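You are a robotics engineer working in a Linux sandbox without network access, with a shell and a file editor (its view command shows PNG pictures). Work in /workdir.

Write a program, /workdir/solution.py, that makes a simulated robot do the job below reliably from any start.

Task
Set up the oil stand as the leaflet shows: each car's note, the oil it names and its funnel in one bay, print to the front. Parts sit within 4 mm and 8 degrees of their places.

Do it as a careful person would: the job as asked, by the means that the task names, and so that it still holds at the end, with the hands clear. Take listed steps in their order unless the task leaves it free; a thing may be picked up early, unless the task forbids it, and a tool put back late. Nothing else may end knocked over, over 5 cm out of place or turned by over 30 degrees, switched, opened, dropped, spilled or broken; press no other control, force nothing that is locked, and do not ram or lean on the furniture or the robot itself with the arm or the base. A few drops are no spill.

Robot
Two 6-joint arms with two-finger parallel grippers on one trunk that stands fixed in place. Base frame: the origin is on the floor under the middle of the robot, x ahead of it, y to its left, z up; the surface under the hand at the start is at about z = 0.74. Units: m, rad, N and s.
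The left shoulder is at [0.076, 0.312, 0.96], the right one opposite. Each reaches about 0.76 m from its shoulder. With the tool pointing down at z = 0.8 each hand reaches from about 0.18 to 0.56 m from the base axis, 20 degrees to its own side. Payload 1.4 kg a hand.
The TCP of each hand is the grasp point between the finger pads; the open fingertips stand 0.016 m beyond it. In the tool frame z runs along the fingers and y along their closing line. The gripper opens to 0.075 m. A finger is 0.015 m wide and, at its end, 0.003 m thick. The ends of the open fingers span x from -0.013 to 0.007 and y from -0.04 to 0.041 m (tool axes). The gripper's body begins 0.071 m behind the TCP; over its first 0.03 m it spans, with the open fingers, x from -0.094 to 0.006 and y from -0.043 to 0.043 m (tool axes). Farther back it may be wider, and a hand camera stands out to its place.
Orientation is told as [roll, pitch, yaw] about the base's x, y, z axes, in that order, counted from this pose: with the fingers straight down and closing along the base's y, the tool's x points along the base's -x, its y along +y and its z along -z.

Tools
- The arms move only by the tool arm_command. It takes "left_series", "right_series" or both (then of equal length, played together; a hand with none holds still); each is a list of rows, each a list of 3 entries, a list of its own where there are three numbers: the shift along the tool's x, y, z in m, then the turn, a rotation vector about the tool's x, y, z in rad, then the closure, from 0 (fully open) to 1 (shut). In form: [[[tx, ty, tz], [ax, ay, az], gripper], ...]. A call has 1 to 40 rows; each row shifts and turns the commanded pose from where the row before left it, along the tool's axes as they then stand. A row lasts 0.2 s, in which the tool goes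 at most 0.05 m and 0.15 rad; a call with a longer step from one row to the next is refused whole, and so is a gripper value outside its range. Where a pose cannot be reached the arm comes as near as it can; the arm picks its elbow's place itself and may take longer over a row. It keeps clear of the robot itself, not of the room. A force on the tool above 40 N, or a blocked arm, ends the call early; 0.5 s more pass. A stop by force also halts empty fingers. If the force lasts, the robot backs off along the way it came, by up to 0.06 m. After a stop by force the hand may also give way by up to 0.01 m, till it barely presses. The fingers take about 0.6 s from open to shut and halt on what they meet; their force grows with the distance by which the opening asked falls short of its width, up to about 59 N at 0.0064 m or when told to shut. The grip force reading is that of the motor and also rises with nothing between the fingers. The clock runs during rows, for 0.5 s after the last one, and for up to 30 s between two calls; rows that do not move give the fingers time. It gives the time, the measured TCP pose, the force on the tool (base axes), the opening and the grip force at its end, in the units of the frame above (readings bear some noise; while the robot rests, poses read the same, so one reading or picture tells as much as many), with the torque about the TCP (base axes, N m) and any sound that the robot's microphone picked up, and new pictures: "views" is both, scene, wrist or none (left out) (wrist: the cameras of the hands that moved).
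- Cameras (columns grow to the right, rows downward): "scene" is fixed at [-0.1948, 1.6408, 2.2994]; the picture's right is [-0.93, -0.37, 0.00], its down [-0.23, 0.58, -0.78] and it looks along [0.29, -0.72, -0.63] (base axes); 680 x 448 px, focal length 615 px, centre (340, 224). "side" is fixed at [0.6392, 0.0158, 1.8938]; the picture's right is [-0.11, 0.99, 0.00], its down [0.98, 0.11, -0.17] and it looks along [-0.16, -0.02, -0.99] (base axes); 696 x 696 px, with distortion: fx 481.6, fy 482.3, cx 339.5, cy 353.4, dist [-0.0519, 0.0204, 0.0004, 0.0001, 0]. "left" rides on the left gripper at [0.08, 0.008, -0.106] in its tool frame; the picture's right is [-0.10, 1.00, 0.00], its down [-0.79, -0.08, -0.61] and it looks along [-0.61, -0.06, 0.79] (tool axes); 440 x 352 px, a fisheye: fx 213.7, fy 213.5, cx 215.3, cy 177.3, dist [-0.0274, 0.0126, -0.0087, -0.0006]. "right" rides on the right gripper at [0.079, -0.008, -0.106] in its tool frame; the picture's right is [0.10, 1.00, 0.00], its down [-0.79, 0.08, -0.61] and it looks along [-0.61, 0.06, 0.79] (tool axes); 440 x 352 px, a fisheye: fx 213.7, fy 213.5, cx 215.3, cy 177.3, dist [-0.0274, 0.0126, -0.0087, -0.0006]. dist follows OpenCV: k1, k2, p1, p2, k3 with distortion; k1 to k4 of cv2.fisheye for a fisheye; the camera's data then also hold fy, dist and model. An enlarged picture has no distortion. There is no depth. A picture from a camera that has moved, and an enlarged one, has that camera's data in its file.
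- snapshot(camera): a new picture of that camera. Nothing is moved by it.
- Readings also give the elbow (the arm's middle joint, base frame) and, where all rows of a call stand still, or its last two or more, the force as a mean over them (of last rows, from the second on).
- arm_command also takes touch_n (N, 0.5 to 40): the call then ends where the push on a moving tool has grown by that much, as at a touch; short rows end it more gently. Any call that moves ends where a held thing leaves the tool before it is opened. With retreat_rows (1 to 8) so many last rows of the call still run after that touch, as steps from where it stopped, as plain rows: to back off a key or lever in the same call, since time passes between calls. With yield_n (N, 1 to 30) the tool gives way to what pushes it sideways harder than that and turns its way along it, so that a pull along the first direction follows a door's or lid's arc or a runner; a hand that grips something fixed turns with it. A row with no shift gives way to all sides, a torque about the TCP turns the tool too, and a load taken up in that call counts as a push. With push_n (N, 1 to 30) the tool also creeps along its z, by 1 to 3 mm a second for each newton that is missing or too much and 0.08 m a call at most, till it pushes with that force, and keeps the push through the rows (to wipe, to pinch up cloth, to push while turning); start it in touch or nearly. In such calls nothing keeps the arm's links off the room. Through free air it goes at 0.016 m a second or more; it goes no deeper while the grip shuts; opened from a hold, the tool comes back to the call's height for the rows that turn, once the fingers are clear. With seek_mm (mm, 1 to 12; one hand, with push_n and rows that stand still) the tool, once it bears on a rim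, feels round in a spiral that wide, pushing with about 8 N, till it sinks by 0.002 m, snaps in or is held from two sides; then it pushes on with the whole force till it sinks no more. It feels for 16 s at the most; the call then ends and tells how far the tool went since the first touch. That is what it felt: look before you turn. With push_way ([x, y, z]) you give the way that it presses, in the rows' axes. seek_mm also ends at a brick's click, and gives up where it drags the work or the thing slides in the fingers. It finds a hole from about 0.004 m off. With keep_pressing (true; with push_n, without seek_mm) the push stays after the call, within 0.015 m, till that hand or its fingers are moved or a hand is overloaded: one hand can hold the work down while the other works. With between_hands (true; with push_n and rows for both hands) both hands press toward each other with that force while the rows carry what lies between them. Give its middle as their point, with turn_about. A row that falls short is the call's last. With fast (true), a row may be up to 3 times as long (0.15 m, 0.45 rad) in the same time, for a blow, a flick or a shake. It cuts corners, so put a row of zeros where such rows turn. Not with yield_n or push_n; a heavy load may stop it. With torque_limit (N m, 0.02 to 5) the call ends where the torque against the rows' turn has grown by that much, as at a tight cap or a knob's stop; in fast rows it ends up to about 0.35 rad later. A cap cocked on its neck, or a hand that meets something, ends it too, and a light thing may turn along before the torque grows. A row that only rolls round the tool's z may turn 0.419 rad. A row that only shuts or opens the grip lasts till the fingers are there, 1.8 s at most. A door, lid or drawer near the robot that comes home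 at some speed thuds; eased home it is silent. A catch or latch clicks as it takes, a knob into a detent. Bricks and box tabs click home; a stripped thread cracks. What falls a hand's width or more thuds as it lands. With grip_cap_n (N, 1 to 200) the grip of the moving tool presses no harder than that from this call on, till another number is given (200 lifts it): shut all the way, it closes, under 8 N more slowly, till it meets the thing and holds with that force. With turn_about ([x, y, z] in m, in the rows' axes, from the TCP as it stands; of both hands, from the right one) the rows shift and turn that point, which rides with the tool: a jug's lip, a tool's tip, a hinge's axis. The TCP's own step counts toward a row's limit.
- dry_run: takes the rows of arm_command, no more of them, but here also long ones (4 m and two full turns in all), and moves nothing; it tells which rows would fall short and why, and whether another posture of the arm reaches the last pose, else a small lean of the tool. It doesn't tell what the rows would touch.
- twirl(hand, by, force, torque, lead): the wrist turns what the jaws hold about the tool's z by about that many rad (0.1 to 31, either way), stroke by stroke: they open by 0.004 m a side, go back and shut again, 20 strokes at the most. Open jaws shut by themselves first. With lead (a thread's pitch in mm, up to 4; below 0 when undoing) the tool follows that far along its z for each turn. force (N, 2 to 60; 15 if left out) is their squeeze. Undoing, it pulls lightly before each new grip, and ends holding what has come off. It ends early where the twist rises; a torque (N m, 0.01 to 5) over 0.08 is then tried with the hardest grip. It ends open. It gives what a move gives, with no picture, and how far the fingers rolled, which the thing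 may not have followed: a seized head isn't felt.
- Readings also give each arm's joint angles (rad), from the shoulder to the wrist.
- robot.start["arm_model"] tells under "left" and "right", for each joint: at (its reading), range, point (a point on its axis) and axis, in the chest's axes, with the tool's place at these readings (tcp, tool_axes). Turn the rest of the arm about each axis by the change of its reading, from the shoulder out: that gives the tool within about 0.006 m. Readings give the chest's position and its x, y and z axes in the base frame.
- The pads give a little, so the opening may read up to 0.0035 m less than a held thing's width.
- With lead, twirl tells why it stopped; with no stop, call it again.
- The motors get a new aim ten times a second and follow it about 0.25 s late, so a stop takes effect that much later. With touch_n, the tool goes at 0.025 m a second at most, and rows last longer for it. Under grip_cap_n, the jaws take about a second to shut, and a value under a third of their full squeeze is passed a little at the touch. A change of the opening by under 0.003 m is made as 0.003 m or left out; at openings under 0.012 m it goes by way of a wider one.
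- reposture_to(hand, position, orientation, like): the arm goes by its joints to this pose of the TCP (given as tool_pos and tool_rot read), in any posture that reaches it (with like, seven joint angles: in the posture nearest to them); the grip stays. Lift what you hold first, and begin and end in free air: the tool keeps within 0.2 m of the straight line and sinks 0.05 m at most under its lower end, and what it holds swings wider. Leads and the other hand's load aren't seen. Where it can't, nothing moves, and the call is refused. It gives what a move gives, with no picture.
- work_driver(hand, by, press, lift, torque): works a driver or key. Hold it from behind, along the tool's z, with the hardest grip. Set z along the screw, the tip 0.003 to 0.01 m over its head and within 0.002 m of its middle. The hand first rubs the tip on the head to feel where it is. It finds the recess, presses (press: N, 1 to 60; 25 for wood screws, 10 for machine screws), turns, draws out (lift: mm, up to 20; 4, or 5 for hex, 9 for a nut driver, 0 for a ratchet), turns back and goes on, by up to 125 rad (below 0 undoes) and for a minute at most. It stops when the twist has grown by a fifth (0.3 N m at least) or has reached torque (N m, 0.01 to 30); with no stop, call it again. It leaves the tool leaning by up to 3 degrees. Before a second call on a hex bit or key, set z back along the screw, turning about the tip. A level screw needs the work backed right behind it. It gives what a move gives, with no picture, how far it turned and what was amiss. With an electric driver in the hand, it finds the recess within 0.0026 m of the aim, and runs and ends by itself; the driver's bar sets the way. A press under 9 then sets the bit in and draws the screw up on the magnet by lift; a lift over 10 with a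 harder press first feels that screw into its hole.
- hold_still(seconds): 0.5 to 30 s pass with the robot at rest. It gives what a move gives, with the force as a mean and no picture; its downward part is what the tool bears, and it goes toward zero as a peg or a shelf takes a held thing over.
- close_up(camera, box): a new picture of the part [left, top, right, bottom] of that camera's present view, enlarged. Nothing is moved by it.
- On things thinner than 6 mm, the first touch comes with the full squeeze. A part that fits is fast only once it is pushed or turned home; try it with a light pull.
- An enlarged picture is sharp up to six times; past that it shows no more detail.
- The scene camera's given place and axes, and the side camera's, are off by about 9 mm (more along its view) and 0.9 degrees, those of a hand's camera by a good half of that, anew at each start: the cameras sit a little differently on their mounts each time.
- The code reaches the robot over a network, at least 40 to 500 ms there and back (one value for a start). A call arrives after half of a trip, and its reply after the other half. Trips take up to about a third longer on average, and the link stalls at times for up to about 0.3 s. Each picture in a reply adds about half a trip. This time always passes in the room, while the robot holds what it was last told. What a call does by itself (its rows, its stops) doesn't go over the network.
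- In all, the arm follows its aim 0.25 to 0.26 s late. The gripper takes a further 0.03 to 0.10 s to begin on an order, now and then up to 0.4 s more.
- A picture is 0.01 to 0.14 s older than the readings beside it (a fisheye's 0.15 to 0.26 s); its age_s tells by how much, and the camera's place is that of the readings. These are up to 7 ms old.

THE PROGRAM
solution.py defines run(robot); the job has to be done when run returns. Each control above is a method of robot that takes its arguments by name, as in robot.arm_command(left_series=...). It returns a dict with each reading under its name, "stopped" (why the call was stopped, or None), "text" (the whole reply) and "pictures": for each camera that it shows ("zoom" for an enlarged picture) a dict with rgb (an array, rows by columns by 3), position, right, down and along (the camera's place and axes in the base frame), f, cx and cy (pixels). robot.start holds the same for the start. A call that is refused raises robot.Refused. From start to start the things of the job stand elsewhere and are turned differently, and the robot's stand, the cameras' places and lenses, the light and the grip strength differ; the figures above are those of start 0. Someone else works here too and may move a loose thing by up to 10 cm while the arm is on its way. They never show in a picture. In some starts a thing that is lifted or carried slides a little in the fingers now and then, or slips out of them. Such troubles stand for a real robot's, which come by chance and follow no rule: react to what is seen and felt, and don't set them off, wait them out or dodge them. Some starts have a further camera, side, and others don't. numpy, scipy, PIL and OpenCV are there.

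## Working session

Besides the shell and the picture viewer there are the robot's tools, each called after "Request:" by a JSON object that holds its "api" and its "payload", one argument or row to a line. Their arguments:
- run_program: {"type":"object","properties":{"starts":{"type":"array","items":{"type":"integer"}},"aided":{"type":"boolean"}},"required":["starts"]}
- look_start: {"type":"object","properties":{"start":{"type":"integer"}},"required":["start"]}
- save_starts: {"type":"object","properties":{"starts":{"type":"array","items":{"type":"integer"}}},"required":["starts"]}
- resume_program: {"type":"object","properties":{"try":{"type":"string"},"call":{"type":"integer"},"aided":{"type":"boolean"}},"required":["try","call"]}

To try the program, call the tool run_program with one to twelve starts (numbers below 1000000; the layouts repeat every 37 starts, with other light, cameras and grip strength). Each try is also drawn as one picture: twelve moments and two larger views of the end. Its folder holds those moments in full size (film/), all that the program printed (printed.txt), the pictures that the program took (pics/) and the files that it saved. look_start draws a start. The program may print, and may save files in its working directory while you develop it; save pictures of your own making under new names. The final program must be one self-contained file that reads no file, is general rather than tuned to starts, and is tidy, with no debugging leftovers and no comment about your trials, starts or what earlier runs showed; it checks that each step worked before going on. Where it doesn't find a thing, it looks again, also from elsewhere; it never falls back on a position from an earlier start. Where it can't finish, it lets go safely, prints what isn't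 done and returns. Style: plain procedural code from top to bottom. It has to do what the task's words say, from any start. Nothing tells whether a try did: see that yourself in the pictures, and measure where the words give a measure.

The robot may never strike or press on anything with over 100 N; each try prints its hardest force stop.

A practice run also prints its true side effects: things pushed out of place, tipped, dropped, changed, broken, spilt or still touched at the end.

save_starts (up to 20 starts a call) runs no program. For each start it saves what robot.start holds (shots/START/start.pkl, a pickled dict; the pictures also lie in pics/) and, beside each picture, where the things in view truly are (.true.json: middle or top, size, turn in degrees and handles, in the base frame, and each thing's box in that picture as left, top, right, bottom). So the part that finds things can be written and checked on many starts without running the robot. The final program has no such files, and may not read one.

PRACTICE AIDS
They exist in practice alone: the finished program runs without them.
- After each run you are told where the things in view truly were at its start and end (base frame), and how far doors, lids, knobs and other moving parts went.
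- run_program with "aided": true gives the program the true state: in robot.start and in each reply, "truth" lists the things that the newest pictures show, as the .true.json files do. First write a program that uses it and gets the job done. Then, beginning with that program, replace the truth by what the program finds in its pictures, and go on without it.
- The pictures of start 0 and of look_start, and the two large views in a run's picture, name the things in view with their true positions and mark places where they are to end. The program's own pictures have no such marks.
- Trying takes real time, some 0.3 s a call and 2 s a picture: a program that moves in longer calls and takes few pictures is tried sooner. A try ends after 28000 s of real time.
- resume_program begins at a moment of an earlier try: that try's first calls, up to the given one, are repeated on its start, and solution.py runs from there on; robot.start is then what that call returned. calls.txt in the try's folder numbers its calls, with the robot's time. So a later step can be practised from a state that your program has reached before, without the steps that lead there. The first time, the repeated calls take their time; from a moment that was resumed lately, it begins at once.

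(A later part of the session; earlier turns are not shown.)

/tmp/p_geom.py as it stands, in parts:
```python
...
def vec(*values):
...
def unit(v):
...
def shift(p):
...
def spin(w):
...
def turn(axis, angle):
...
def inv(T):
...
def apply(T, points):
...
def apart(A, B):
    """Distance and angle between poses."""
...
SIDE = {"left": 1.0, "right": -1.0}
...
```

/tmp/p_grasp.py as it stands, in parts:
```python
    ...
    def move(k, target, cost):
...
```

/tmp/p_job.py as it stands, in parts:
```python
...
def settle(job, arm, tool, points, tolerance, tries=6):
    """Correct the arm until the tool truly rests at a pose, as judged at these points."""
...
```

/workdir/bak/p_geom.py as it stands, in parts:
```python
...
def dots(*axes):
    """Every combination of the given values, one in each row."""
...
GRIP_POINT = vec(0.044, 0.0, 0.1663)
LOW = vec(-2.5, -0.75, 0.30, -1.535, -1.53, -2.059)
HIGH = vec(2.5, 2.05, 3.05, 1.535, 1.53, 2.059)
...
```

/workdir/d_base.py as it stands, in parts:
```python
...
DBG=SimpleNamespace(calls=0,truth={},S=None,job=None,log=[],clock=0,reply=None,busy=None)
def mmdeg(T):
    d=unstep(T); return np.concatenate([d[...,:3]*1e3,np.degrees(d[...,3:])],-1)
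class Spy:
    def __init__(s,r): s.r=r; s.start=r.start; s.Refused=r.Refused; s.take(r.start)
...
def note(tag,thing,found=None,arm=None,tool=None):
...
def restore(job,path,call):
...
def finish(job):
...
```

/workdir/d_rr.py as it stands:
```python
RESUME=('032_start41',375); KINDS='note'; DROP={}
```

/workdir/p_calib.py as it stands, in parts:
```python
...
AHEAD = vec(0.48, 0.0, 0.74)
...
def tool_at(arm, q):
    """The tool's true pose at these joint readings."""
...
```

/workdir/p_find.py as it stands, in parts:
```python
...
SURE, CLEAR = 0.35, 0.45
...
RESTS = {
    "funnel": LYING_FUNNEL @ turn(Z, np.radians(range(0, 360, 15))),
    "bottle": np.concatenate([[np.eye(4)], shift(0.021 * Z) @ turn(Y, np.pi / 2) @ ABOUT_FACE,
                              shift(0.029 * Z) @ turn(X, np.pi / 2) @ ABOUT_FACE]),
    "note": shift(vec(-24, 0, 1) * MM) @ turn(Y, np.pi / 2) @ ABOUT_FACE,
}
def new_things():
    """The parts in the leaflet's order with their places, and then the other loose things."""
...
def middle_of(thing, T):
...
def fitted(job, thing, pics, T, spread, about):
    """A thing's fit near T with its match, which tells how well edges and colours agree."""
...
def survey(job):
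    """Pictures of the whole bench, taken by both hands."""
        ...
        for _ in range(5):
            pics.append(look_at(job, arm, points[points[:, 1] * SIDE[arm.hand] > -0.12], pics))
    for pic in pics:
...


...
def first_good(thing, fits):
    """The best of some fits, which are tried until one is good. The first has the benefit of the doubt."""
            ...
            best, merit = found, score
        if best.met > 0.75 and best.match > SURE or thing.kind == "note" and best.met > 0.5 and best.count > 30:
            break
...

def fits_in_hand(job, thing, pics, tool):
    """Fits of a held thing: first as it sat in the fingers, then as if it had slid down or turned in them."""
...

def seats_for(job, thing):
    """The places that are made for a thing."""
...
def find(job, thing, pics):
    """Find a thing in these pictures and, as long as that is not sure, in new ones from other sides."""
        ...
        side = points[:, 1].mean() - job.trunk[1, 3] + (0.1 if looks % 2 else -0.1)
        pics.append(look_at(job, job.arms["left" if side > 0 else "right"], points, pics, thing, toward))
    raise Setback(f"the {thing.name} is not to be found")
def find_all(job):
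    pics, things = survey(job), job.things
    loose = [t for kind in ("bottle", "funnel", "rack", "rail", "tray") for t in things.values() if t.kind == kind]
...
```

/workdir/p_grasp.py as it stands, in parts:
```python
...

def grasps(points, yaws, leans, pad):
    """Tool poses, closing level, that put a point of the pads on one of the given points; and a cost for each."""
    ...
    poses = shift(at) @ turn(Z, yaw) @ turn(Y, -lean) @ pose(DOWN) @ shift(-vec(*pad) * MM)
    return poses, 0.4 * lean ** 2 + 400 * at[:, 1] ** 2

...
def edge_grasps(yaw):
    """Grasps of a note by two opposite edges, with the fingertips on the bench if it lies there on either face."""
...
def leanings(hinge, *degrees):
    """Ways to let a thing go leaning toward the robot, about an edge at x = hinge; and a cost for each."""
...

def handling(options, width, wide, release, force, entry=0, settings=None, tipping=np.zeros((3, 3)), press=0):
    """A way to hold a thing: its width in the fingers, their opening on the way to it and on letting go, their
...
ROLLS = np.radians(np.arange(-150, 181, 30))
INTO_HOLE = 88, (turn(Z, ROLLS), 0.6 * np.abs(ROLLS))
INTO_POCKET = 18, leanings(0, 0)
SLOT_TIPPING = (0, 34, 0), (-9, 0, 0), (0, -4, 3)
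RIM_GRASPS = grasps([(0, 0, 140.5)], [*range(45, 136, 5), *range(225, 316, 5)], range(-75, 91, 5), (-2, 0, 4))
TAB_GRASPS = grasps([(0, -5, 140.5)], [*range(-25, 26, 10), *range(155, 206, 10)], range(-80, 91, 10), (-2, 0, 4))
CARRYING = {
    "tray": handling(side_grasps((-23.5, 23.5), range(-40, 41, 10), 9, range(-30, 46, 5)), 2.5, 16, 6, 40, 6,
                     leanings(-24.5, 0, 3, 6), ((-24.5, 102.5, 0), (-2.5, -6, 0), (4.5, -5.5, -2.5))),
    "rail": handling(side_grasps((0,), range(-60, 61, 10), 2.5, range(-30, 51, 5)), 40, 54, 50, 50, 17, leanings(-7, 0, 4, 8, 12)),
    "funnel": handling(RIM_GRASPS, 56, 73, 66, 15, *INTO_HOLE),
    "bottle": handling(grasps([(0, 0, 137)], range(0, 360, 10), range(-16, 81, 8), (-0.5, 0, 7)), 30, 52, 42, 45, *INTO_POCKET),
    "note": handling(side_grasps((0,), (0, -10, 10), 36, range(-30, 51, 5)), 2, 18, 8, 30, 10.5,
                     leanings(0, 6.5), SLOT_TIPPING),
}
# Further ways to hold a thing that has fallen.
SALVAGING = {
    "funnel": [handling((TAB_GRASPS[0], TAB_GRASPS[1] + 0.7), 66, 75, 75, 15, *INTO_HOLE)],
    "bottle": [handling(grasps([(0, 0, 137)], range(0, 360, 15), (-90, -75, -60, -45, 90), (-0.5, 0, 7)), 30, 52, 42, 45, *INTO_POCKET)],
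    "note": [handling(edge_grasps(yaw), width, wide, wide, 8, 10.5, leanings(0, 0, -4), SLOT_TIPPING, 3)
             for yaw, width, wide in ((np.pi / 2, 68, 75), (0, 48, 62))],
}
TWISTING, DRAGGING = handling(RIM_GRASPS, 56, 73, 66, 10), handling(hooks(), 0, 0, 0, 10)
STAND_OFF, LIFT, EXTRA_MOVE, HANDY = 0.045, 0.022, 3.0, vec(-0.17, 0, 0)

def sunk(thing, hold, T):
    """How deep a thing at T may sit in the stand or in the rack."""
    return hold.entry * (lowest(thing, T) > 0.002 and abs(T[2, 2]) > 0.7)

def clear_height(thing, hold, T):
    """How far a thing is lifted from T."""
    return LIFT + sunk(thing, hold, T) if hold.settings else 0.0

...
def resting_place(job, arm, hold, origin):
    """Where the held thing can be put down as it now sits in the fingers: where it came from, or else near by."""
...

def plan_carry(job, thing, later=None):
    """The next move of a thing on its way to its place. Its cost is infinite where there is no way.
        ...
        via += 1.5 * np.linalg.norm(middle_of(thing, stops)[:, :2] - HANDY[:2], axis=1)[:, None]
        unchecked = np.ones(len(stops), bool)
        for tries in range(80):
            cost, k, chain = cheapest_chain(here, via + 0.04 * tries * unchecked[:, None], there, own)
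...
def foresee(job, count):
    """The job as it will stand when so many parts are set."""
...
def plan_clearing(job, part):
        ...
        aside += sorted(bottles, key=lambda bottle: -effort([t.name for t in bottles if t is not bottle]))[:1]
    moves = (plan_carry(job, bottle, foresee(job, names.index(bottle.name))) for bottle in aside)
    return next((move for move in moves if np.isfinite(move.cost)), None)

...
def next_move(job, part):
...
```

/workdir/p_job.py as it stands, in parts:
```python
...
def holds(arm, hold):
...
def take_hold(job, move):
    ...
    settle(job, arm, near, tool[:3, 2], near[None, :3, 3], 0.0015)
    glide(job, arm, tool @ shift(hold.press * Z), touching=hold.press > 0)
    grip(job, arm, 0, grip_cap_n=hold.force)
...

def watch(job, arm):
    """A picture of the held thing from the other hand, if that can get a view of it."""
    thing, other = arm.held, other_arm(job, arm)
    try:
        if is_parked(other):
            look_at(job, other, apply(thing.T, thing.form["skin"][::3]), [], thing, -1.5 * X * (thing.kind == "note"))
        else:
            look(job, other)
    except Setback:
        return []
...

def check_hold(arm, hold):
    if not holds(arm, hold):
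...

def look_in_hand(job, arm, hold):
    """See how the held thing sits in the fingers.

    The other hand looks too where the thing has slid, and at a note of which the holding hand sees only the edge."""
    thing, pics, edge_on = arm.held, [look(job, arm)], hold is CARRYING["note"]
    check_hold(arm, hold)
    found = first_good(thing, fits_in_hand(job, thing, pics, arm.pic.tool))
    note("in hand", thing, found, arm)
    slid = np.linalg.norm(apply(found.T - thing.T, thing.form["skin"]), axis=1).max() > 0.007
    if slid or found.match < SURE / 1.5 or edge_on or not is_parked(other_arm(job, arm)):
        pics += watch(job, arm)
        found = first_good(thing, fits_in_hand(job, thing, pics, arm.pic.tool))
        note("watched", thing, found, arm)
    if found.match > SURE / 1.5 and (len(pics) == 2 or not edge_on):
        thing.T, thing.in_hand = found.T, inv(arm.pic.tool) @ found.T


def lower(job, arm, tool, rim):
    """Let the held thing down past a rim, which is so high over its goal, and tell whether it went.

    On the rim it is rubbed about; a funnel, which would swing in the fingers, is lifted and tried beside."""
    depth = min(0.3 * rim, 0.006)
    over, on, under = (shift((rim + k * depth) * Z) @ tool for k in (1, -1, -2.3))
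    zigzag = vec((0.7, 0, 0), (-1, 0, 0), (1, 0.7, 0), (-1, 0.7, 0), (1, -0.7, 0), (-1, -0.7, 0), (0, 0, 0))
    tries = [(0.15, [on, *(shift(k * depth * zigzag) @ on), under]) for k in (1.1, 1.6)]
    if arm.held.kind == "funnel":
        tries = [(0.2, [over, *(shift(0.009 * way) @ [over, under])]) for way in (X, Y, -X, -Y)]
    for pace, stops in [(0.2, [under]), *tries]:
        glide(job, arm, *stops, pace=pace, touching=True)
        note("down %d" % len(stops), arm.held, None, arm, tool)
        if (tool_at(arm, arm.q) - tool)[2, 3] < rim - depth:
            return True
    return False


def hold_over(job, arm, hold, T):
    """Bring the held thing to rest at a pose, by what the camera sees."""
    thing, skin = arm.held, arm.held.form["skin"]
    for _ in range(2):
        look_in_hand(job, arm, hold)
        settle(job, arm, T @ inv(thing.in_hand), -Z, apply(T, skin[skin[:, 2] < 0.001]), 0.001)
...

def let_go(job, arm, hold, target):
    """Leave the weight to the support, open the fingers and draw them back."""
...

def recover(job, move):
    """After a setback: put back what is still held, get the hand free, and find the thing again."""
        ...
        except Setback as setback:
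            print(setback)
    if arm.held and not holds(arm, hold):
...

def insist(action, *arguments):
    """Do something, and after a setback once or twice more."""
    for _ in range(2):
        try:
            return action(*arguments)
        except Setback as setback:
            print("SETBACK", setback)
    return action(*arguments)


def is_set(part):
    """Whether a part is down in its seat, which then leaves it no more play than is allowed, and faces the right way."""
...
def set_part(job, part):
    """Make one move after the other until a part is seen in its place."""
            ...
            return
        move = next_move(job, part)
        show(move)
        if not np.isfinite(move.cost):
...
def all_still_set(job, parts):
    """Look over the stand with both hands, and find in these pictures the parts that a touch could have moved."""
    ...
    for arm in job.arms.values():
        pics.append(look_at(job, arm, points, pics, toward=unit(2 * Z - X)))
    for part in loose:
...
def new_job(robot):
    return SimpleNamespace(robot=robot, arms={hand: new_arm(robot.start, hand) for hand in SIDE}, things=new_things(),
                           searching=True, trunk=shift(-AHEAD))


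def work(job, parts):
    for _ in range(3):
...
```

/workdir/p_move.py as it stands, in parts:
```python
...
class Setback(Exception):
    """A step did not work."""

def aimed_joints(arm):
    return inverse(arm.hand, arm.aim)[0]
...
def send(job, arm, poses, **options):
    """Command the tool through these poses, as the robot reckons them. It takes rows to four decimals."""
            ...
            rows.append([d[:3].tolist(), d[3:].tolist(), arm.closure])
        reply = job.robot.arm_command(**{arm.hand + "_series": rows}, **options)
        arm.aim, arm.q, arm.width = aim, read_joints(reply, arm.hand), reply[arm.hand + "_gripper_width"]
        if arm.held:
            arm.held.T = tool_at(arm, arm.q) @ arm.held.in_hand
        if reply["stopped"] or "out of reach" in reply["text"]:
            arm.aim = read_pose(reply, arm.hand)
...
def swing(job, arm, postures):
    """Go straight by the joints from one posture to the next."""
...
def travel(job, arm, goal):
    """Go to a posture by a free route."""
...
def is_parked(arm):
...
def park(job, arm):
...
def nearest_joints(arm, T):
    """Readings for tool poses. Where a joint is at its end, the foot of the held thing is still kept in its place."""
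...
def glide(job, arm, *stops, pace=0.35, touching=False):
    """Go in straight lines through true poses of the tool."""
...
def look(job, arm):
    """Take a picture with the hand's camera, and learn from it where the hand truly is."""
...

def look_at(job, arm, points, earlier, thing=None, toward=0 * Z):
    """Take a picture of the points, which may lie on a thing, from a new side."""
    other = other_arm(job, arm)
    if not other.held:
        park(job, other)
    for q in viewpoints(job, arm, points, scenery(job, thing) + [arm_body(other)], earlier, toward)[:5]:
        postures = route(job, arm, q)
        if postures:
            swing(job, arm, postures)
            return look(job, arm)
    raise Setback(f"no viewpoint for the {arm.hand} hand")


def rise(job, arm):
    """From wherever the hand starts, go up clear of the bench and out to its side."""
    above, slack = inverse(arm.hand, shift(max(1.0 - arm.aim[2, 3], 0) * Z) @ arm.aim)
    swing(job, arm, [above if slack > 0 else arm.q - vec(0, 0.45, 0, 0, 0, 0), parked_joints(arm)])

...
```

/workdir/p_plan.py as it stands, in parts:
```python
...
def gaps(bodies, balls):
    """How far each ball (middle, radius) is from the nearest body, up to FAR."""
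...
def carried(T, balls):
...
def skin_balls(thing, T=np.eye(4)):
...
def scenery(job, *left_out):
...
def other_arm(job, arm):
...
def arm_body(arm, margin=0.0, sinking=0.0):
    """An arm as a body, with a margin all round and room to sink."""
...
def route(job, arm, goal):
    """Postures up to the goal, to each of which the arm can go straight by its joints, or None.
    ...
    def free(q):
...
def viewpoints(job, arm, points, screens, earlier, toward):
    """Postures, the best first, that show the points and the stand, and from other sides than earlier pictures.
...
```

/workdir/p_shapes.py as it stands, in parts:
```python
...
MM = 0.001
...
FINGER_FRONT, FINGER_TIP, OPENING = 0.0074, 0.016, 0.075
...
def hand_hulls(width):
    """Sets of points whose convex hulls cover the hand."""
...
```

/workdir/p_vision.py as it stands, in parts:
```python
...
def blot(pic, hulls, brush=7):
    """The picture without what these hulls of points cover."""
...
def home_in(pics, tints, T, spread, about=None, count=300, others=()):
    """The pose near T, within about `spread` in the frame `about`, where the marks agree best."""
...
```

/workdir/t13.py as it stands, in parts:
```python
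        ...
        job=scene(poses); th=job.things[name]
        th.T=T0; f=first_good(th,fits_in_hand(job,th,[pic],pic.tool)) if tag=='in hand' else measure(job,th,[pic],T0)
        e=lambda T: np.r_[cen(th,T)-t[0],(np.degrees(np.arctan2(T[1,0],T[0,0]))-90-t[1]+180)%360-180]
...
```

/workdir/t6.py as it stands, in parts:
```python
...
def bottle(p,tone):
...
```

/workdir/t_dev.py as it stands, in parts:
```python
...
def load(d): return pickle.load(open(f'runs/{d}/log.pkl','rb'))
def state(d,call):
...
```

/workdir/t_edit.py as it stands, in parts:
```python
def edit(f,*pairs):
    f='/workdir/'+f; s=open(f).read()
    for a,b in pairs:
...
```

```bash
cd /workdir && cp p_*.py bak/ && cat > t4e.py <<'EOF'
from t_edit import *
edit('p_geom.py',("LOW = vec(-2.5, -0.75, 0.30,","LOW = vec(-2.5, -0.75, 0.50,"))
swap('p_find.py','def fits_in_hand','def seats_for','''def fits_in_hand(job, thing, pics, tool, hold):
    """Fits of a held thing: first as it sat in the fingers, then as if it had slid down or turned in them."""
    def pinched(found):
        pads = carried(tool, dots([0], [0], np.linspace(-0.02, FINGER_TIP, 13), [0.004]))
        found.match *= gaps([(found.T, thing.form["solids"])], pads).min() < 0
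        return found

    if hold.by_tips:
        tips, spread = tool @ shift(FINGER_TIP * Z), vec(0.002, 0.0004, 0.002, 0.02, 0.08, 0.02)
        poses = tips @ turn(Y, np.linspace(-0.3, 0.3, 5)) @ inv(tips) @ thing.T
        yield max((pinched(fitted(job, thing, pics, T, spread, tips)) for T in poses),
                  key=lambda found: found.match - 0.15 * apart(found.T, thing.T)[1])
        return
    yield fitted(job, thing, pics, thing.T, vec(0.0015, 0.0004, 0.0015, 0.015, 0.04, 0.015), tool)
    spread, others = vec(0.004, 0.0006, 0.004, 0.02, 0.07, 0.02), scenery(job, thing)[1:]
    loose = spread * vec(1, 1, 1, 3.5, 1, 3.5) if thing.kind in ("bottle", "funnel") else spread
    for drop, widening in ((0, 0), (0.004, 1), (0.008, 3), (0.012, 1), (0.02, 1))[:3 if thing.kind == "note" else 5]:
        about, T = shift(-drop * Z) @ [tool, thing.T]
        T = home_in(pics, thing.form["marks"], T, widening * spread, about, others=others) if widening else T
        yield pinched(fitted(job, thing, pics, fitted(job, thing, pics, T, loose, about).T, loose, about))


''')
edit('p_find.py',('''best.met > 0.5 and best.count > 30:''','''best.met > 0.5 and best.count > 30 and best.match > 0:'''))
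swap('p_grasp.py','def handling','ROLLS =','''def handling(options, width, wide, release, force, entry=0, settings=None, tipping=np.zeros((3, 3)), probes=(), by_tips=False):
    """A way to hold a thing: its width in the fingers, their opening on the way to it and on letting go, their
    force, how deep it sits in its place, and the poses in which it may be let go there (none: it is not lifted).
    It is tipped about a corner by some degrees and enters some way inward. A thing that would swing in the
    fingers is not rubbed into its place but tried at some probes beside. The very tips may have to hold it."""
    return SimpleNamespace(grasps=options[0], costs=options[1], width=width * MM, wide=wide * MM, release=release * MM,
                           force=force, entry=entry * MM, settings=settings, probes=vec(*probes) * MM, by_tips=by_tips,
                           tipping=vec(*tipping) * vec(MM, np.pi / 180, MM)[:, None])


''')
edit('p_grasp.py',("INTO_HOLE = 88, (turn(Z, ROLLS), 0.6 * np.abs(ROLLS))","INTO_HOLE = 88, (turn(Z, ROLLS), 0.6 * np.abs(ROLLS)), np.zeros((3, 3)), (9 * X, 9 * Y, -9 * X, -9 * Y)"),
("SLOT_TIPPING = (0, 34, 0), (-9, 0, 0), (0, -4, 3)\n","SLOT_TIPPING, SLOT_PROBES = ((0, 34, 0), (-9, 0, 0), (0, -4, 3)), (1.3 * X, -1.3 * X, 2.6 * X, -2.6 * X)\n"),
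("wide, wide, 8, 10.5, leanings(0, 0, -4), SLOT_TIPPING, 3)","wide, wide, 14, 10.5, leanings(0, 0, -4), SLOT_TIPPING, SLOT_PROBES, True)"))
edit('p_job.py',("glide(job, arm, tool @ shift(hold.press * Z), touching=hold.press > 0)","glide(job, arm, shift(-0.003 * hold.by_tips * Z) @ tool, touching=hold.by_tips)"))
swap('p_job.py','def look_in_hand','def let_go','''def look_in_hand(job, arm, hold):
    """See how the held thing sits in the fingers.

    The other hand looks too where the thing has slid, and at an upright note, whose slant the holding hand cannot see."""
    thing, pics = arm.held, [look(job, arm)]
    check_hold(arm, hold)
    found = first_good(thing, fits_in_hand(job, thing, pics, arm.pic.tool, hold))
    note("in hand", thing, found, arm)
    slid = np.linalg.norm(apply(found.T - thing.T, thing.form["skin"]), axis=1).max() > 0.007
    if slid or found.match < SURE / 1.5 or thing.kind == "note" and thing.T[2, 2] > 0.7 or not is_parked(other_arm(job, arm)):
        pics += watch(job, arm)
        found = first_good(thing, fits_in_hand(job, thing, pics, arm.pic.tool, hold))
        note("watched", thing, found, arm)
    if found.match > SURE / 1.5 and (len(pics) == 2 or hold is not CARRYING["note"]):
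        thing.T, thing.in_hand = found.T, inv(arm.pic.tool) @ found.T


def lower(job, arm, hold, tool, rim):
    """Let the held thing down past a rim, which is so high over its goal, and tell whether it went.

    If it meets the rim, it is rubbed about there, or lifted and tried beside."""
    depth = min(0.3 * rim, 0.006)
    over, on, under = (shift((rim + k * depth) * Z) @ tool for k in (1, -1, -2.3))
    zigzag = vec((0.7, 0, 0), (-1, 0, 0), (1, 0.7, 0), (-1, 0.7, 0), (1, -0.7, 0), (-1, -0.7, 0), (0, 0, 0))
    probing = [(0.2, [over, *(shift(probe) @ [over, under])]) for probe in hold.probes]
    rubbing = [(0.15, [on, *(shift(k * depth * zigzag) @ on), under]) for k in (1.1, 1.6)]
    for pace, stops in [(0.2, [under]), *(probing or rubbing)]:
        glide(job, arm, *stops, pace=pace, touching=True)
        note("down %d" % len(stops), arm.held, None, arm, tool)
        if (tool_at(arm, arm.q) - tool)[2, 3] < rim - depth:
            return True
    return False


def hold_over(job, arm, hold, T):
    """Bring the held thing to rest at a pose, by what the camera sees."""
    thing, skin = arm.held, arm.held.form["skin"]
    for _ in range(2):
        look_in_hand(job, arm, hold)
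        settle(job, arm, T @ inv(thing.in_hand), -Z, apply(T, skin[skin[:, 2] < 0.001]), 0.001)
        note("hover", thing, None, arm, T @ inv(thing.in_hand))
    if apart(thing.T, T)[0] > 0.012:
        raise Setback(f"the {arm.hand} arm does not get the {thing.name} over its place")


def is_down(thing, target, rim):
    miss = middle_of(thing, thing.T) - middle_of(thing, target)
    tight = rim > 0 and thing.kind != "funnel"
    return miss[2] < max(0.45 * rim, 0.005) and np.hypot(*miss[:2]) < 0.012 and not (tight and np.hypot(*(thing.T - target)[:2, 3]) > 0.006)


def place(job, arm, hold, target):
    """Set the held thing down, and see that it is down.

    Into a tight place it goes with one corner first, which is then drawn to the walls."""
    thing, rim, side = arm.held, sunk(arm.held, hold, target), SIDE[arm.hand] * np.sign(target[0, 0])
    corner, tilt, inward = hold.tipping * (rim > 0) * vec((1, side, 1), (side, 1, 1), (1, side, 1))
    tipped, inward = target @ shift(corner) @ spin(tilt) @ shift(-corner), target[:3, :3].round() @ inward
    entry, pressed = shift(inward * (1, 1, 0)) @ tipped, shift(inward * (-1.2, -1.2, 1))
    way = [shift(inward) @ tipped, pressed @ tipped, pressed @ target] if inward.any() else []
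    above = shift(clear_height(thing, hold, target) * Z) @ target
    park(job, other_arm(job, arm))
    travel(job, arm, nearest_joints(arm, above @ inv(thing.in_hand)))
    for _ in range(3):
        hold_over(job, arm, hold, shift((rim + 0.008) * Z) @ entry)
        hand = inv(thing.in_hand)
        if rim < 0.008 or lower(job, arm, hold, entry @ hand, rim):
            glide(job, arm, *([*way, shift(-0.002 * Z) @ target] @ hand), pace=0.22, touching=True)
            note("bottom", thing, None, arm, target @ hand)
            look_in_hand(job, arm, hold)
            if is_down(thing, target, rim):
                return
        glide(job, arm, shift(clear_height(thing, hold, target) * Z) @ tool_at(arm, arm.q))
    raise Setback(f"the {thing.name} does not go into its place")


''')
EOF
python t4e.py; sed -i 's/fits_in_hand(job,th,\[pic\],pic.tool)/fits_in_hand(job,th,[pic],pic.tool,CARRYING[th.kind])/' t13.py
cat > t18.py <<'EOF'
def desc(m):
    G=m.grasp; k='twist' if m.hold is TWISTING else ''
    return '%sw%.0f %s %.1f dir %s -> %s up %.1f'%(k,m.hold.width*1e3,m.arm.hand[0],m.cost,(m.origin@G)[:3,2].round(1),cen(m.thing,m.target).round(),m.target[2,2])
def trial(call,nm,T,tag):
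    job=state('030_start41',call); job.searching=False; t=job.things[nm]; t.T=T; t.fallen=True; t0=time.time(); out=[]
    g=gaps(scenery(job,t)[1:],skin_balls(t,T)).min()
    if g<0: return
    for _ in range(7):
        m=next_move(job,t); out.append(desc(m))
        if not np.isfinite(m.cost): break
        m.thing.T=m.target
        if is_set(t): break
    print('OK ' if is_set(t) else 'BAD',nm,tag,cen(t,T).round(),'gap %.0f'%(g*1e3),'axis',T[:3,2].round(1),'%.0fs\n      '%(time.time()-t0),'\n       '.join(out),flush=True)
rng=np.random.default_rng(int(sys.argv[2]))
kind=sys.argv[1]
for n in range(int(sys.argv[3])):
    rests=RESTS[kind]; k=rng.integers(kind=='bottle',len(rests)); R=rests[k]
    nm='grey bottle' if kind=='bottle' else 'blue funnel'
    th=new_things()[nm]; R=shift(-middle_of(th,R)*(1,1,0))@R
    p=vec(rng.uniform(-.22,.1),rng.uniform(-.27,.2),0)
    trial(235 if kind=='bottle' else 126,nm,shift(p)@turn(Z,rng.uniform(0,6.28))@R,'rest %d'%k)
EOF
python - <<'EOF'
import pickle; print(sorted(pickle.load(open('/workdir/runs/030_start41/states.pkl','rb'))))
EOF
```

```text
[27, 50, 76, 107, 127, 154, 172, 192, 217, 235, 261, 287, 309, 336, 368, 413]
```

```bash
cd /workdir && sed -i 's/else 126/else 127/' t18.py; (timeout 280 ./mk t18.py funnel 1 40 > /tmp/f.txt 2>&1 & timeout 280 ./mk t18.py bottle 1 40 > /tmp/b.txt 2>&1; wait); grep -c OK /tmp/f.txt /tmp/b.txt; grep -E "^(OK|BAD)" /tmp/f.txt /tmp/b.txt | cut -c1-130; head -24 /tmp/b.txt
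```

```text
/tmp/f.txt:10
/tmp/b.txt:10
/tmp/f.txt:OK  blue funnel rest 11 [  83. -182.   22.] gap 20 axis [-0.3 -0.9  0.2] 11s
/tmp/f.txt:OK  blue funnel rest 7 [-131. -144.   26.] gap 8 axis [-1.   0.   0.2] 7s
/tmp/f.txt:OK  blue funnel rest 18 [-201.  -42.   26.] gap 30 axis [0.3 1.  0.2] 12s
/tmp/f.txt:OK  blue funnel rest 22 [-187.   38.   30.] gap 30 axis [-0.8 -0.6  0.2] 10s
/tmp/f.txt:OK  blue funnel rest 5 [-136.  101.   26.] gap 27 axis [-0.1  1.   0.2] 22s
/tmp/f.txt:OK  blue funnel rest 22 [-163.   86.   30.] gap 8 axis [ 1.  -0.2  0.2] 10s
/tmp/f.txt:OK  blue funnel rest 20 [-216.  120.   26.] gap 30 axis [ 0.8 -0.5  0.2] 11s
/tmp/f.txt:OK  blue funnel rest 8 [-142. -133.   26.] gap 11 axis [ 0.4 -0.9  0.2] 10s
/tmp/f.txt:OK  blue funnel rest 3 [-174. -135.   28.] gap 23 axis [0.9 0.4 0.2] 7s
/tmp/f.txt:OK  blue funnel rest 2 [-125.   23.   30.] gap 13 axis [-0.2 -1.   0.2] 9s
/tmp/b.txt:BAD grey bottle rest 2 [  79. -195.   21.] gap 19 axis [ 0.9 -0.3  0. ] 4s
/tmp/b.txt:OK  grey bottle rest 2 [ -45. -254.   21.] gap 24 axis [ 0. -1.  0.] 9s
/tmp/b.txt:OK  grey bottle rest 1 [ -68. -214.   21.] gap 30 axis [-0.8  0.6  0. ] 2s
/tmp/b.txt:OK  grey bottle rest 2 [-155. -144.   21.] gap 26 axis [-0. -1.  0.] 8s
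/tmp/b.txt:OK  grey bottle rest 4 [-128. -271.   29.] gap 21 axis [-0.8  0.6  0. ] 10s
/tmp/b.txt:OK  grey bottle rest 1 [ -24. -253.   21.] gap 24 axis [-0.5 -0.9  0. ] 9s
/tmp/b.txt:OK  grey bottle rest 4 [-145.   95.   29.] gap 1 axis [ 1.  -0.2  0. ] 11s
/tmp/b.txt:OK  grey bottle rest 4 [-204.  122.   29.] gap 30 axis [ 0.9 -0.5  0. ] 11s
/tmp/b.txt:OK  grey bottle rest 3 [ -96. -269.   29.] gap 30 axis [1.  0.1 0. ] 10s
/tmp/b.txt:OK  grey bottle rest 1 [ -78. -213.   21.] gap 13 axis [-0.7 -0.7  0. ] 10s
/tmp/b.txt:OK  grey bottle rest 2 [ -49. -177.   21.] gap 16 axis [ 1. -0.  0.] 8s
/tmp/b.txt:BAD grey bottle rest 1 [-147. -142.   21.] gap 27 axis [-0.4  0.9  0. ] 33s
BAD grey bottle rest 2 [  79. -195.   21.] gap 19 axis [ 0.9 -0.3  0. ] 4s
       w30 l inf dir [-0.9  0.3 -0.3] -> [-10.  78.  83.] up 1.0
OK  grey bottle rest 2 [ -45. -254.   21.] gap 24 axis [ 0. -1.  0.] 9s
       w30 r 5.2 dir [-0.   0.3 -1. ] -> [-145. -105.   73.] up 1.0
       w30 l 0.4 dir [-0.  -0.4 -0.9] -> [-10.  78.  83.] up 1.0
OK  grey bottle rest 1 [ -68. -214.   21.] gap 30 axis [-0.8  0.6  0. ] 2s
       w30 r 1.1 dir [ 0.4 -0.1 -0.9] -> [-10.  78.  83.] up 1.0
OK  grey bottle rest 2 [-155. -144.   21.] gap 26 axis [-0. -1.  0.] 8s
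       w30 r 4.6 dir [ 0.   0.4 -0.9] -> [-145.   75.   73.] up 1.0
       w30 l 0.3 dir [-0.  -0.4 -0.9] -> [-10.  78.  83.] up 1.0
OK  grey bottle rest 4 [-128. -271.   29.] gap 21 axis [-0.8  0.6  0. ] 10s
       w30 r 4.4 dir [ 0.2 -0.5 -0.8] -> [-145.   75.   73.] up 1.0
       w30 l 0.3 dir [ 0.4 -0.2 -0.9] -> [-10.  78.  83.] up 1.0
OK  grey bottle rest 1 [ -24. -253.   21.] gap 24 axis [-0.5 -0.9  0. ] 9s
       w30 r 5.6 dir [-0.  0. -1.] -> [-145. -147.   21.] up 0.0
       w30 r 1.0 dir [ 0.   0.3 -1. ] -> [-10.  78.  83.] up 1.0
OK  grey bottle rest 4 [-145.   95.   29.] gap 1 axis [ 1.  -0.2  0. ] 11s
       w30 r 7.0 dir [ 0.1  0.5 -0.9] -> [-145.  210.   73.] up 1.0
       w30 l 0.4 dir [ 0.4 -0.2 -0.9] -> [-10.  78.  83.] up 1.0
OK  grey bottle rest 4 [-204.  122.   29.] gap 30 axis [ 0.9 -0.5  0. ] 11s
       w30 r 4.6 dir [-0.3  0.4 -0.9] -> [-145.   75.   73.] up 1.0
       w30 l 0.3 dir [ 0.4 -0.2 -0.9] -> [-10.  78.  83.] up 1.0
OK  grey bottle rest 3 [ -96. -269.   29.] gap 30 axis [1.  0.1 0. ] 10s
       w30 r 5.3 dir [-0.2  0.2 -1. ] -> [-145.  120.   73.] up 1.0
```

```bash
cd /workdir && tail -9 /tmp/b.txt; head -16 /tmp/f.txt
```

```text
       w30 l 0.4 dir [-0.  -0.4 -0.9] -> [-10.  78.  83.] up 1.0
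BAD grey bottle rest 1 [-147. -142.   21.] gap 27 axis [-0.4  0.9  0. ] 33s
       w30 r 3.5 dir [ 0.2  0.1 -1. ] -> [-190.  -15.   73.] up 1.0
       w30 r 3.5 dir [ 0.2  0.2 -1. ] -> [-190.  -15.   73.] up 1.0
       w30 r 3.5 dir [ 0.2  0.2 -1. ] -> [-190.  -15.   73.] up 1.0
       w30 r 3.5 dir [ 0.2  0.2 -1. ] -> [-190.  -15.   73.] up 1.0
       w30 r 3.5 dir [ 0.2  0.2 -1. ] -> [-190.  -15.   73.] up 1.0
       w30 r 3.5 dir [ 0.2  0.2 -1. ] -> [-190.  -15.   73.] up 1.0
       w30 r 3.5 dir [ 0.2  0.2 -1. ] -> [-190.  -15.   73.] up 1.0
OK  blue funnel rest 11 [  83. -182.   22.] gap 20 axis [-0.3 -0.9  0.2] 11s
       w56 r 1.8 dir [ 0.4  0.2 -0.9] -> [ 54.   0. 104.] up 1.0
       twistw56 l 1.1 dir [ 0.5 -0.  -0.9] -> [ 50.  -5. 104.] up 1.0
OK  blue funnel rest 7 [-131. -144.   26.] gap 8 axis [-1.   0.   0.2] 7s
       w66 l 2.7 dir [ 0.  -0.3 -0.9] -> [ 50.  -5. 104.] up 1.0
OK  blue funnel rest 18 [-201.  -42.   26.] gap 30 axis [0.3 1.  0.2] 12s
       w66 r 2.9 dir [ 0.2 -0.2 -1. ] -> [ 45.   0. 104.] up 1.0
       twistw56 r 2.7 dir [ 0.9 -0.2 -0.5] -> [ 50.  -5. 104.] up 1.0
       twistw56 r 0.2 dir [ 0.5  0.3 -0.8] -> [ 50.  -5. 104.] up 1.0
OK  blue funnel rest 22 [-187.   38.   30.] gap 30 axis [-0.8 -0.6  0.2] 10s
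       w56 l 5.3 dir [-0.4  0.2 -0.9] -> [ 44.   0. 104.] up 1.0
       twistw56 r 0.6 dir [ 0.8  0.  -0.6] -> [ 50.  -5. 104.] up 1.0
OK  blue funnel rest 5 [-136.  101.   26.] gap 27 axis [-0.1  1.   0.2] 22s
       w66 l 8.2 dir [ 0.5 -0.  -0.9] -> [-146.  -30.   26.] up 0.2
       w66 l 1.3 dir [-0.  -0.4 -0.9] -> [ 50.  -5. 104.] up 1.0
OK  blue funnel rest 22 [-163.   86.   30.] gap 8 axis [ 1.  -0.2  0.2] 10s
```

```bash
cd /workdir && cat > t4e.py <<'EOF'
from t_edit import *
swap('p_grasp.py','# Further ways','TWISTING, DRAGGING','''# Further ways to hold a thing that has fallen: a funnel by its tab or its spout, a bottle by its body, a note by its edges.
ACROSS, NOT_INTO_PLACE = (-120, -90, -60, 60, 90, 120), (turn(Z, [0]), vec(np.inf))
SALVAGING = {
    "funnel": [handling(grasps([(0, -5, 140.5)], [*range(-25, 26, 10), *range(155, 206, 10)], range(-80, 91, 10), (-2, 0, 4), 0.7),
                        66, 75, 75, 15, *INTO_HOLE),
               handling(grasps([(0, 0, 74)], range(0, 360, 20), ACROSS, (0, 0, 8)), 18, 36, 30, 20, 0, NOT_INTO_PLACE)],
    "bottle": [handling(grasps([(0, 0, 137)], range(0, 360, 15), (-90, -75, -60, -45, 90), (-0.5, 0, 7)), 30, 52, 42, 45, *INTO_POCKET),
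               *(handling(grasps(dots([0], [0], (45, 65, 85)), yaws, ACROSS, (0, 0, 7)), width, wide, width + 12, 30, 0, NOT_INTO_PLACE)
                 for yaws, width, wide in (((0, 180), 58, 75), ((90, 270), 42, 62)))],
    "note": [handling(edge_grasps(yaw), width, wide, wide, 14, 10.5, leanings(0, 0, -4), SLOT_TIPPING, SLOT_PROBES, True)
             for yaw, width, wide in ((np.pi / 2, 68, 75), (0, 48, 62))],
}
''')
edit('p_grasp.py',('''TAB_GRASPS = grasps([(0, -5, 140.5)], [*range(-25, 26, 10), *range(155, 206, 10)], range(-80, 91, 10), (-2, 0, 4))
''',''),
("def grasps(points, yaws, leans, pad):","def grasps(points, yaws, leans, pad, cost=0.0):"),
("return poses, 0.4 * lean ** 2 + 400 * at[:, 1] ** 2","return poses, cost + 0.4 * lean ** 2 + 400 * at[:, 1] ** 2"),
("    return hold.entry * (lowest","    return CARRYING[thing.kind].entry * (lowest"),
("def sunk(thing, hold, T):","def sunk(thing, T):"),
("LIFT + sunk(thing, hold, T) if","LIFT + sunk(thing, T) if"),
("""def plan_carry(job, thing, later=None):""","""def plan_carry(job, thing, later=None, shunned=()):"""),
("""from which it can go on then.\"\"\"""","""from which it can go on then.
    Stops near the shunned points cost more.\"\"\""""),
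("""        unchecked = np.ones(len(stops), bool)
""","""        via += sum(2 * (np.linalg.norm((middle_of(thing, stops) - point)[:, :2], axis=1, keepdims=True) < 0.13) for point in shunned)
        unchecked = np.ones(len(stops), bool)
"""),
("""foresee(job, names.index(bottle.name))) for bottle in aside)
    return next((move for move in moves if np.isfinite(move.cost)), None)""","""foresee(job, names.index(bottle.name)), [middle_of(part, part.T)]) for bottle in aside)
    return next((move for move in moves if np.isfinite(move.cost) and apart(move.origin, move.target)[0] > 0.04), None)"""))
edit('p_job.py',("sunk(arm.held, hold, target)","sunk(arm.held, target)"))

# the depth of a seat belongs to the thing, not to the hold
edit('p_grasp.py',("force, entry=0, settings=None,","force, settings=None,"),
("""force, how deep it sits in its place, and the poses in which it may be let go there (none: it is not lifted).""","""force, and the poses in which it may be let go in its place (none: it is not lifted)."""),
("force=force, entry=entry * MM, settings","force=force, settings"),
("INTO_HOLE = 88, (turn","SEAT_DEPTH = {\"tray\": 0.006, \"rail\": 0.017, \"funnel\": 0.088, \"bottle\": 0.018, \"note\": 0.0105}\nINTO_HOLE = (turn"),
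("INTO_POCKET = 18, leanings(0, 0)\n",""),
("2.5, 16, 6, 40, 6,","2.5, 16, 6, 40,"),("50, 50, 17, leanings","50, 50, leanings"),
("range(-16, 81, 8), (-0.5, 0, 7)), 30, 52, 42, 45, *INTO_POCKET)","range(-16, 81, 8), (-0.5, 0, 7)), 30, 52, 42, 45, leanings(0, 0))"),
("90), (-0.5, 0, 7)), 30, 52, 42, 45, *INTO_POCKET)","90), (-0.5, 0, 7)), 30, 52, 42, 45, leanings(0, 0))"),
("2, 18, 8, 30, 10.5,\n                     leanings","2, 18, 8, 30, leanings"),
("30, 20, 0, NOT_INTO_PLACE","30, 20, NOT_INTO_PLACE"),("30, 0, NOT_INTO_PLACE","30, NOT_INTO_PLACE"),("14, 10.5, leanings","14, leanings"),
("CARRYING[thing.kind].entry * (lowest","SEAT_DEPTH[thing.kind] * (lowest"))

edit('p_move.py',("""        reply = job.robot.arm_command(**{arm.hand + "_series": rows}, **options)
""","""        try:
            reply = job.robot.arm_command(**{arm.hand + "_series": rows}, **options)
        except job.robot.Refused as refusal:
            raise Setback(f"the {arm.hand} arm refused a move: {refusal}") from refusal
"""))
swap('p_move.py','def look_at','def rise','''def look_at(job, arm, points, earlier, thing=None, toward=0 * Z):
    """Take a picture of the points, which may lie on a thing, from a new side. Gives a list of it, or an empty one."""
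    other = other_arm(job, arm)
    try:
        if not other.held:
            park(job, other)
        for q in viewpoints(job, arm, points, scenery(job, thing) + [arm_body(other)], earlier, toward)[:5]:
            postures = route(job, arm, q)
            if postures:
                swing(job, arm, postures)
                return [look(job, arm)]
    except Setback as setback:
        print(setback)
    return []


''')
edit('p_find.py',("pics.append(look_at(job, arm, points[points[:, 1] * SIDE[arm.hand] > -0.12], pics))","pics += look_at(job, arm, points[points[:, 1] * SIDE[arm.hand] > -0.12], pics)"),
("""pics.append(look_at(job, job.arms["left" if side > 0 else "right"], points, pics, thing, toward))""","""pics += look_at(job, job.arms["left" if side > 0 else "right"], points, pics, thing, toward)"""),
("""    pics, things = survey(job), job.things""","""    pics, things = insist(survey, job), job.things"""))
swap('p_job.py','def watch','def check_hold','''def watch(job, arm):
    """A picture of the held thing from the other hand, in a list, if that can get a view of it."""
    thing, other = arm.held, other_arm(job, arm)
    points, toward = apply(thing.T, thing.form["skin"][::3]), -1.5 * X * (thing.kind == "note")
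    pics = look_at(job, other, points, [], thing, toward) if is_parked(other) else [look(job, other)]
    return [blot(pic, [apply(arm.pic.tool, hull) for hull in hand_hulls(arm.width)], 5) for pic in pics]


''')
swap('p_job.py','def insist','def is_set','')
edit('p_move.py',('''def aimed_joints(arm):''','''def insist(action, *arguments):
    """Do something, and after a setback once or twice more."""
    for _ in range(2):
        try:
            return action(*arguments)
        except Setback as setback:
            print(setback)
    return action(*arguments)


def aimed_joints(arm):'''))
edit('p_job.py',('print("SETBACK", setback)','print(setback)'),("pics.append(look_at(job, arm, points, pics, toward=unit(2 * Z - X)))","pics += look_at(job, arm, points, pics, toward=unit(2 * Z - X))"))
swap('p_job.py','def work',None,'''def set_all(job, parts):
    """Set the parts in their order, and see at the end that they all still are."""
    for part in parts:
        set_part(job, part)
    if not all_still_set(job, parts):
        raise Setback("a part has left its place")


def withdraw(job, arm):
    """Put down what the hand still holds, and take it clear of the bench."""
    if arm.held:
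        put_back(job, job.move)
    if arm.sightings:
        park(job, arm)


def run(robot):
    job = new_job(robot)
    parts = [thing for thing in job.things.values() if thing.goal is not None]
    try:
        find_all(job)
        insist(set_all, job, parts)
    except Setback as setback:
        print(setback)
    for arm in job.arms.values():
        try:
            insist(withdraw, job, arm)
        except Setback as setback:
            print(f"Not done: the {arm.hand} hand is not clear: {setback}")
    missing = [part.name for part in parts if not is_set(part)]
    print("Not done: " + ", ".join(missing) if missing else "The oil stand is set up.")
''')
swap('p_job.py','def recover','def is_set','''def put_back(job, move):
    """Put down what is still held, where it came from if that can be, and get the hand free."""
    thing, arm, hold, target = move.thing, move.arm, move.hold, move.origin
    send(job, arm, [arm.aim])
    if arm.held and holds(arm, hold) and hold.settings:
        try:
            glide(job, arm, shift(LIFT * Z) @ tool_at(arm, arm.q))
            target = resting_place(job, arm, hold, move.origin)
            place(job, arm, hold, target)
        except Setback as setback:
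            print(setback)
    if arm.held and not holds(arm, hold):
        arm.held, thing.fallen = None, True
    if arm.closure == 1:
        let_go(job, arm, hold, target)


def recover(job, move):
    put_back(job, move)
    find(job, move.thing, [look(job, move.arm)])


''')
edit('p_job.py',("        move = next_move(job, part)\n","        job.move = move = next_move(job, part)\n"),("searching=True, trunk=shift(-AHEAD))","searching=True, trunk=shift(-AHEAD), move=None)"))
EOF
python t4e.py; grep -n "entry" p_*.py | head -20
cat > d_a.py <<'EOF'
_run=run
_new_job=new_job
def new_job(robot):
    DBG.job=_new_job(robot); return DBG.job
def run(robot):
    try: _run(Spy(robot))
    except Exception: traceback.print_exc(file=sys.stdout)
    finish(DBG.job)
    print('CPU %.0f CLOCK %.0f CALLS %d'%(time.process_time(),DBG.clock,DBG.calls))
EOF
cat > d_r.py <<'EOF'
def run(robot):
    job=DBG.job=SimpleNamespace(robot=Spy(robot),things=new_things(),move=None)
    restore(job,'/workdir/runs/%s/states.pkl'%RESUME[0],RESUME[1])
    try:
        insist(set_all,job,[t for t in job.things.values() if t.goal is not None])
        for a in job.arms.values(): withdraw(job,a)
    except Exception: traceback.print_exc(file=sys.stdout)
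    finish(job)
    print('CPU %.0f CLOCK %.0f'%(time.process_time(),DBG.clock))
EOF
python - <<'EOF'
import sys; sys.path.insert(0,'/workdir')
from t_edit import *
edit('d_base.py',("def mmdeg(T):","def _sb(s,m): Exception.__init__(s,m); s.args=('SETBACK call %d '%DBG.calls+m,)\nSetback.__init__=_sb\ndef mmdeg(T):"))
EOF
(timeout 400 ./mk t3.py 0 6 9 12 18 19 23 32 11 > /tmp/f.txt 2>&1 & timeout 400 ./mk t18.py bottle 1 60 > /tmp/b.txt 2>&1; wait); cat /tmp/f.txt;  grep -E "^(OK|BAD)" /tmp/b.txt | cut -c1-130; head -8 /tmp/b.txt
```

```text
p_job.py:116:    entry, pressed = shift(inward * (1, 1, 0)) @ tipped, shift(inward * (-1.2, -1.2, 1))
p_job.py:122:        hold_over(job, arm, hold, shift((rim + 0.008) * Z) @ entry)
p_job.py:124:        if rim < 0.008 or lower(job, arm, hold, entry @ hand, rim):
0 drt:set/r2.3 fur:set/l2.8 orf:set/r2.2 orf:twist/r0.6 blf:set/r3.1 blf:twist/r1.0 grb:stop/r4.7 grf:set/r1.7 grb:set/l0.5 blb:stop/l3.8 blb:set/r0.5 grb:set/r1.5 orn:set/l0.7 bln:set/l0.8 grn:set/l1.0 37s
6 drt:set/l1.6 fur:set/l1.9 grb:stop/l4.2 orf:set/r2.2 orf:twist/l0.8 blf:set/r3.0 blf:twist/r1.1 grf:set/r3.4 grb:set/l0.4 blb:stop/l3.8 blb:set/l0.4 grb:set/r0.9 orn:set/l0.5 bln:set/l0.9 grn:set/l1.2 36s
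9 blb:stop/l4.0 drt:set/l1.6 fur:set/l2.4 grb:stop/l4.1 orf:set/r2.2 orf:twist/l0.8 blf:set/r3.0 blf:twist/r1.1 grf:set/r3.4 grb:set/l0.5 blb:set/l0.4 grb:set/r0.5 orn:set/l0.5 bln:set/l0.9 grn:set/l1.2 51s
12 drt:set/r3.8 fur:set/r2.6 blb:stop/l4.1 orf:set/r2.2 orf:twist/r0.6 blf:set/r3.1 blf:twist/r1.0 grf:set/r1.7 grb:stop/l3.9 grb:set/l0.4 blb:set/l0.5 grb:stop/r4.3 grb:set/r0.4 orn:set/l0.7 bln:set/l0.8 grn:set/l1.0 47s
18 drt:set/l1.6 fur:set/l1.9 grb:stop/l4.4 orf:set/r2.2 orf:twist/l0.8 blf:set/r3.0 blf:twist/r1.1 grf:set/r3.4 grb:set/l0.4 blb:stop/l3.8 blb:set/l0.4 grb:stop/r3.6 grb:set/r0.5 orn:set/l0.5 bln:set/l0.9 grn:set/l1.2 42s
19 blb:stop/l4.0 blb:stop/l4.0 drt:set/r3.3 fur:set/l1.9 orf:set/r2.2 orf:twist/l0.8 blf:set/r3.0 blf:twist/r1.1 grb:stop/r4.4 grf:set/r3.4 grb:stop/l5.4 grb:set/l0.4 blb:set/l0.4 grb:set/r0.5 orn:set/l0.5 bln:set/l0.9 grn:set/l1.2 53s
23 drt:set/l2.0 fur:set/l1.7 grb:stop/l4.3 orf:set/r2.3 orf:twist/l0.4 blf:set/r3.4 blf:twist/r1.4 grf:set/r3.6 grb:set/l0.6 blb:set/l0.5 grb:set/l0.5 orn:set/l0.5 bln:set/l1.0 grn:set/l1.3 37s
32 drt:set/l2.3 fur:set/l1.9 blb:stop/l4.1 orf:set/r2.2 orf:twist/l0.8 blf:set/r3.4 blf:twist/r1.1 grf:set/r3.4 grb:set/l0.4 blb:set/l0.4 grb:set/r0.7 orn:set/l0.5 bln:set/l0.9 grn:set/l1.2 39s
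11 drt:set/l2.3 fur:set/l2.4 orf:set/r2.2 orf:twist/l0.8 blf:set/r3.0 blf:twist/r1.1 grf:set/r3.4 grb:set/l1.0 blb:set/l0.4 grb:stop/r4.8 grb:set/l0.7 orn:set/l0.5 bln:set/l0.9 grn:set/l1.2 30s
BAD grey bottle rest 2 [  79. -195.   21.] gap 19 axis [ 0.9 -0.3  0. ] 5s
OK  grey bottle rest 2 [ -45. -254.   21.] gap 24 axis [ 0. -1.  0.] 8s
OK  grey bottle rest 1 [ -68. -214.   21.] gap 30 axis [-0.8  0.6  0. ] 2s
OK  grey bottle rest 2 [-155. -144.   21.] gap 26 axis [-0. -1.  0.] 9s
OK  grey bottle rest 4 [-128. -271.   29.] gap 21 axis [-0.8  0.6  0. ] 8s
OK  grey bottle rest 1 [ -24. -253.   21.] gap 24 axis [-0.5 -0.9  0. ] 7s
OK  grey bottle rest 4 [-145.   95.   29.] gap 1 axis [ 1.  -0.2  0. ] 10s
OK  grey bottle rest 4 [-204.  122.   29.] gap 30 axis [ 0.9 -0.5  0. ] 8s
OK  grey bottle rest 3 [ -96. -269.   29.] gap 30 axis [1.  0.1 0. ] 10s
OK  grey bottle rest 1 [ -78. -213.   21.] gap 13 axis [-0.7 -0.7  0. ] 11s
OK  grey bottle rest 2 [ -49. -177.   21.] gap 16 axis [ 1. -0.  0.] 8s
OK  grey bottle rest 1 [-147. -142.   21.] gap 27 axis [-0.4  0.9  0. ] 21s
OK  grey bottle rest 3 [ -68. -166.   29.] gap 2 axis [ 0.7 -0.7  0. ] 12s
OK  grey bottle rest 3 [-132.   78.   29.] gap 6 axis [0.4 0.9 0. ] 3s
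OK  grey bottle rest 3 [  66. -266.   29.] gap 30 axis [0.9 0.3 0. ] 8s
OK  grey bottle rest 3 [  20. -261.   29.] gap 15 axis [0.3 0.9 0. ] 8s
OK  grey bottle rest 2 [ -71. -214.   21.] gap 7 axis [0.2 1.  0. ] 8s
BAD grey bottle rest 2 [  79. -195.   21.] gap 19 axis [ 0.9 -0.3  0. ] 5s
       w30 l inf dir [-0.9  0.3 -0.3] -> [-10.  78.  83.] up 1.0
OK  grey bottle rest 2 [ -45. -254.   21.] gap 24 axis [ 0. -1.  0.] 8s
       w30 r 5.2 dir [-0.   0.3 -1. ] -> [-145. -105.   73.] up 1.0
       w30 l 0.4 dir [-0.  -0.4 -0.9] -> [-10.  78.  83.] up 1.0
OK  grey bottle rest 1 [ -68. -214.   21.] gap 30 axis [-0.8  0.6  0. ] 2s
       w30 r 1.1 dir [ 0.4 -0.1 -0.9] -> [-10.  78.  83.] up 1.0
OK  grey bottle rest 2 [-155. -144.   21.] gap 26 axis [-0. -1.  0.] 9s
```

```bash
cd /workdir && echo "RESUME=None; KINDS='tray rail funnel bottle'; DROP={'drip tray':[22],'funnel rail':[27],'orange funnel':[28],'blue funnel':[48],'green funnel':[40],'grey bottle':[30],'blue bottle':[14],'green bottle':[22]}" > d_rr.py; ./mk sol d_base.py d_rr.py d_drop.py
```

```text
(no output)
```

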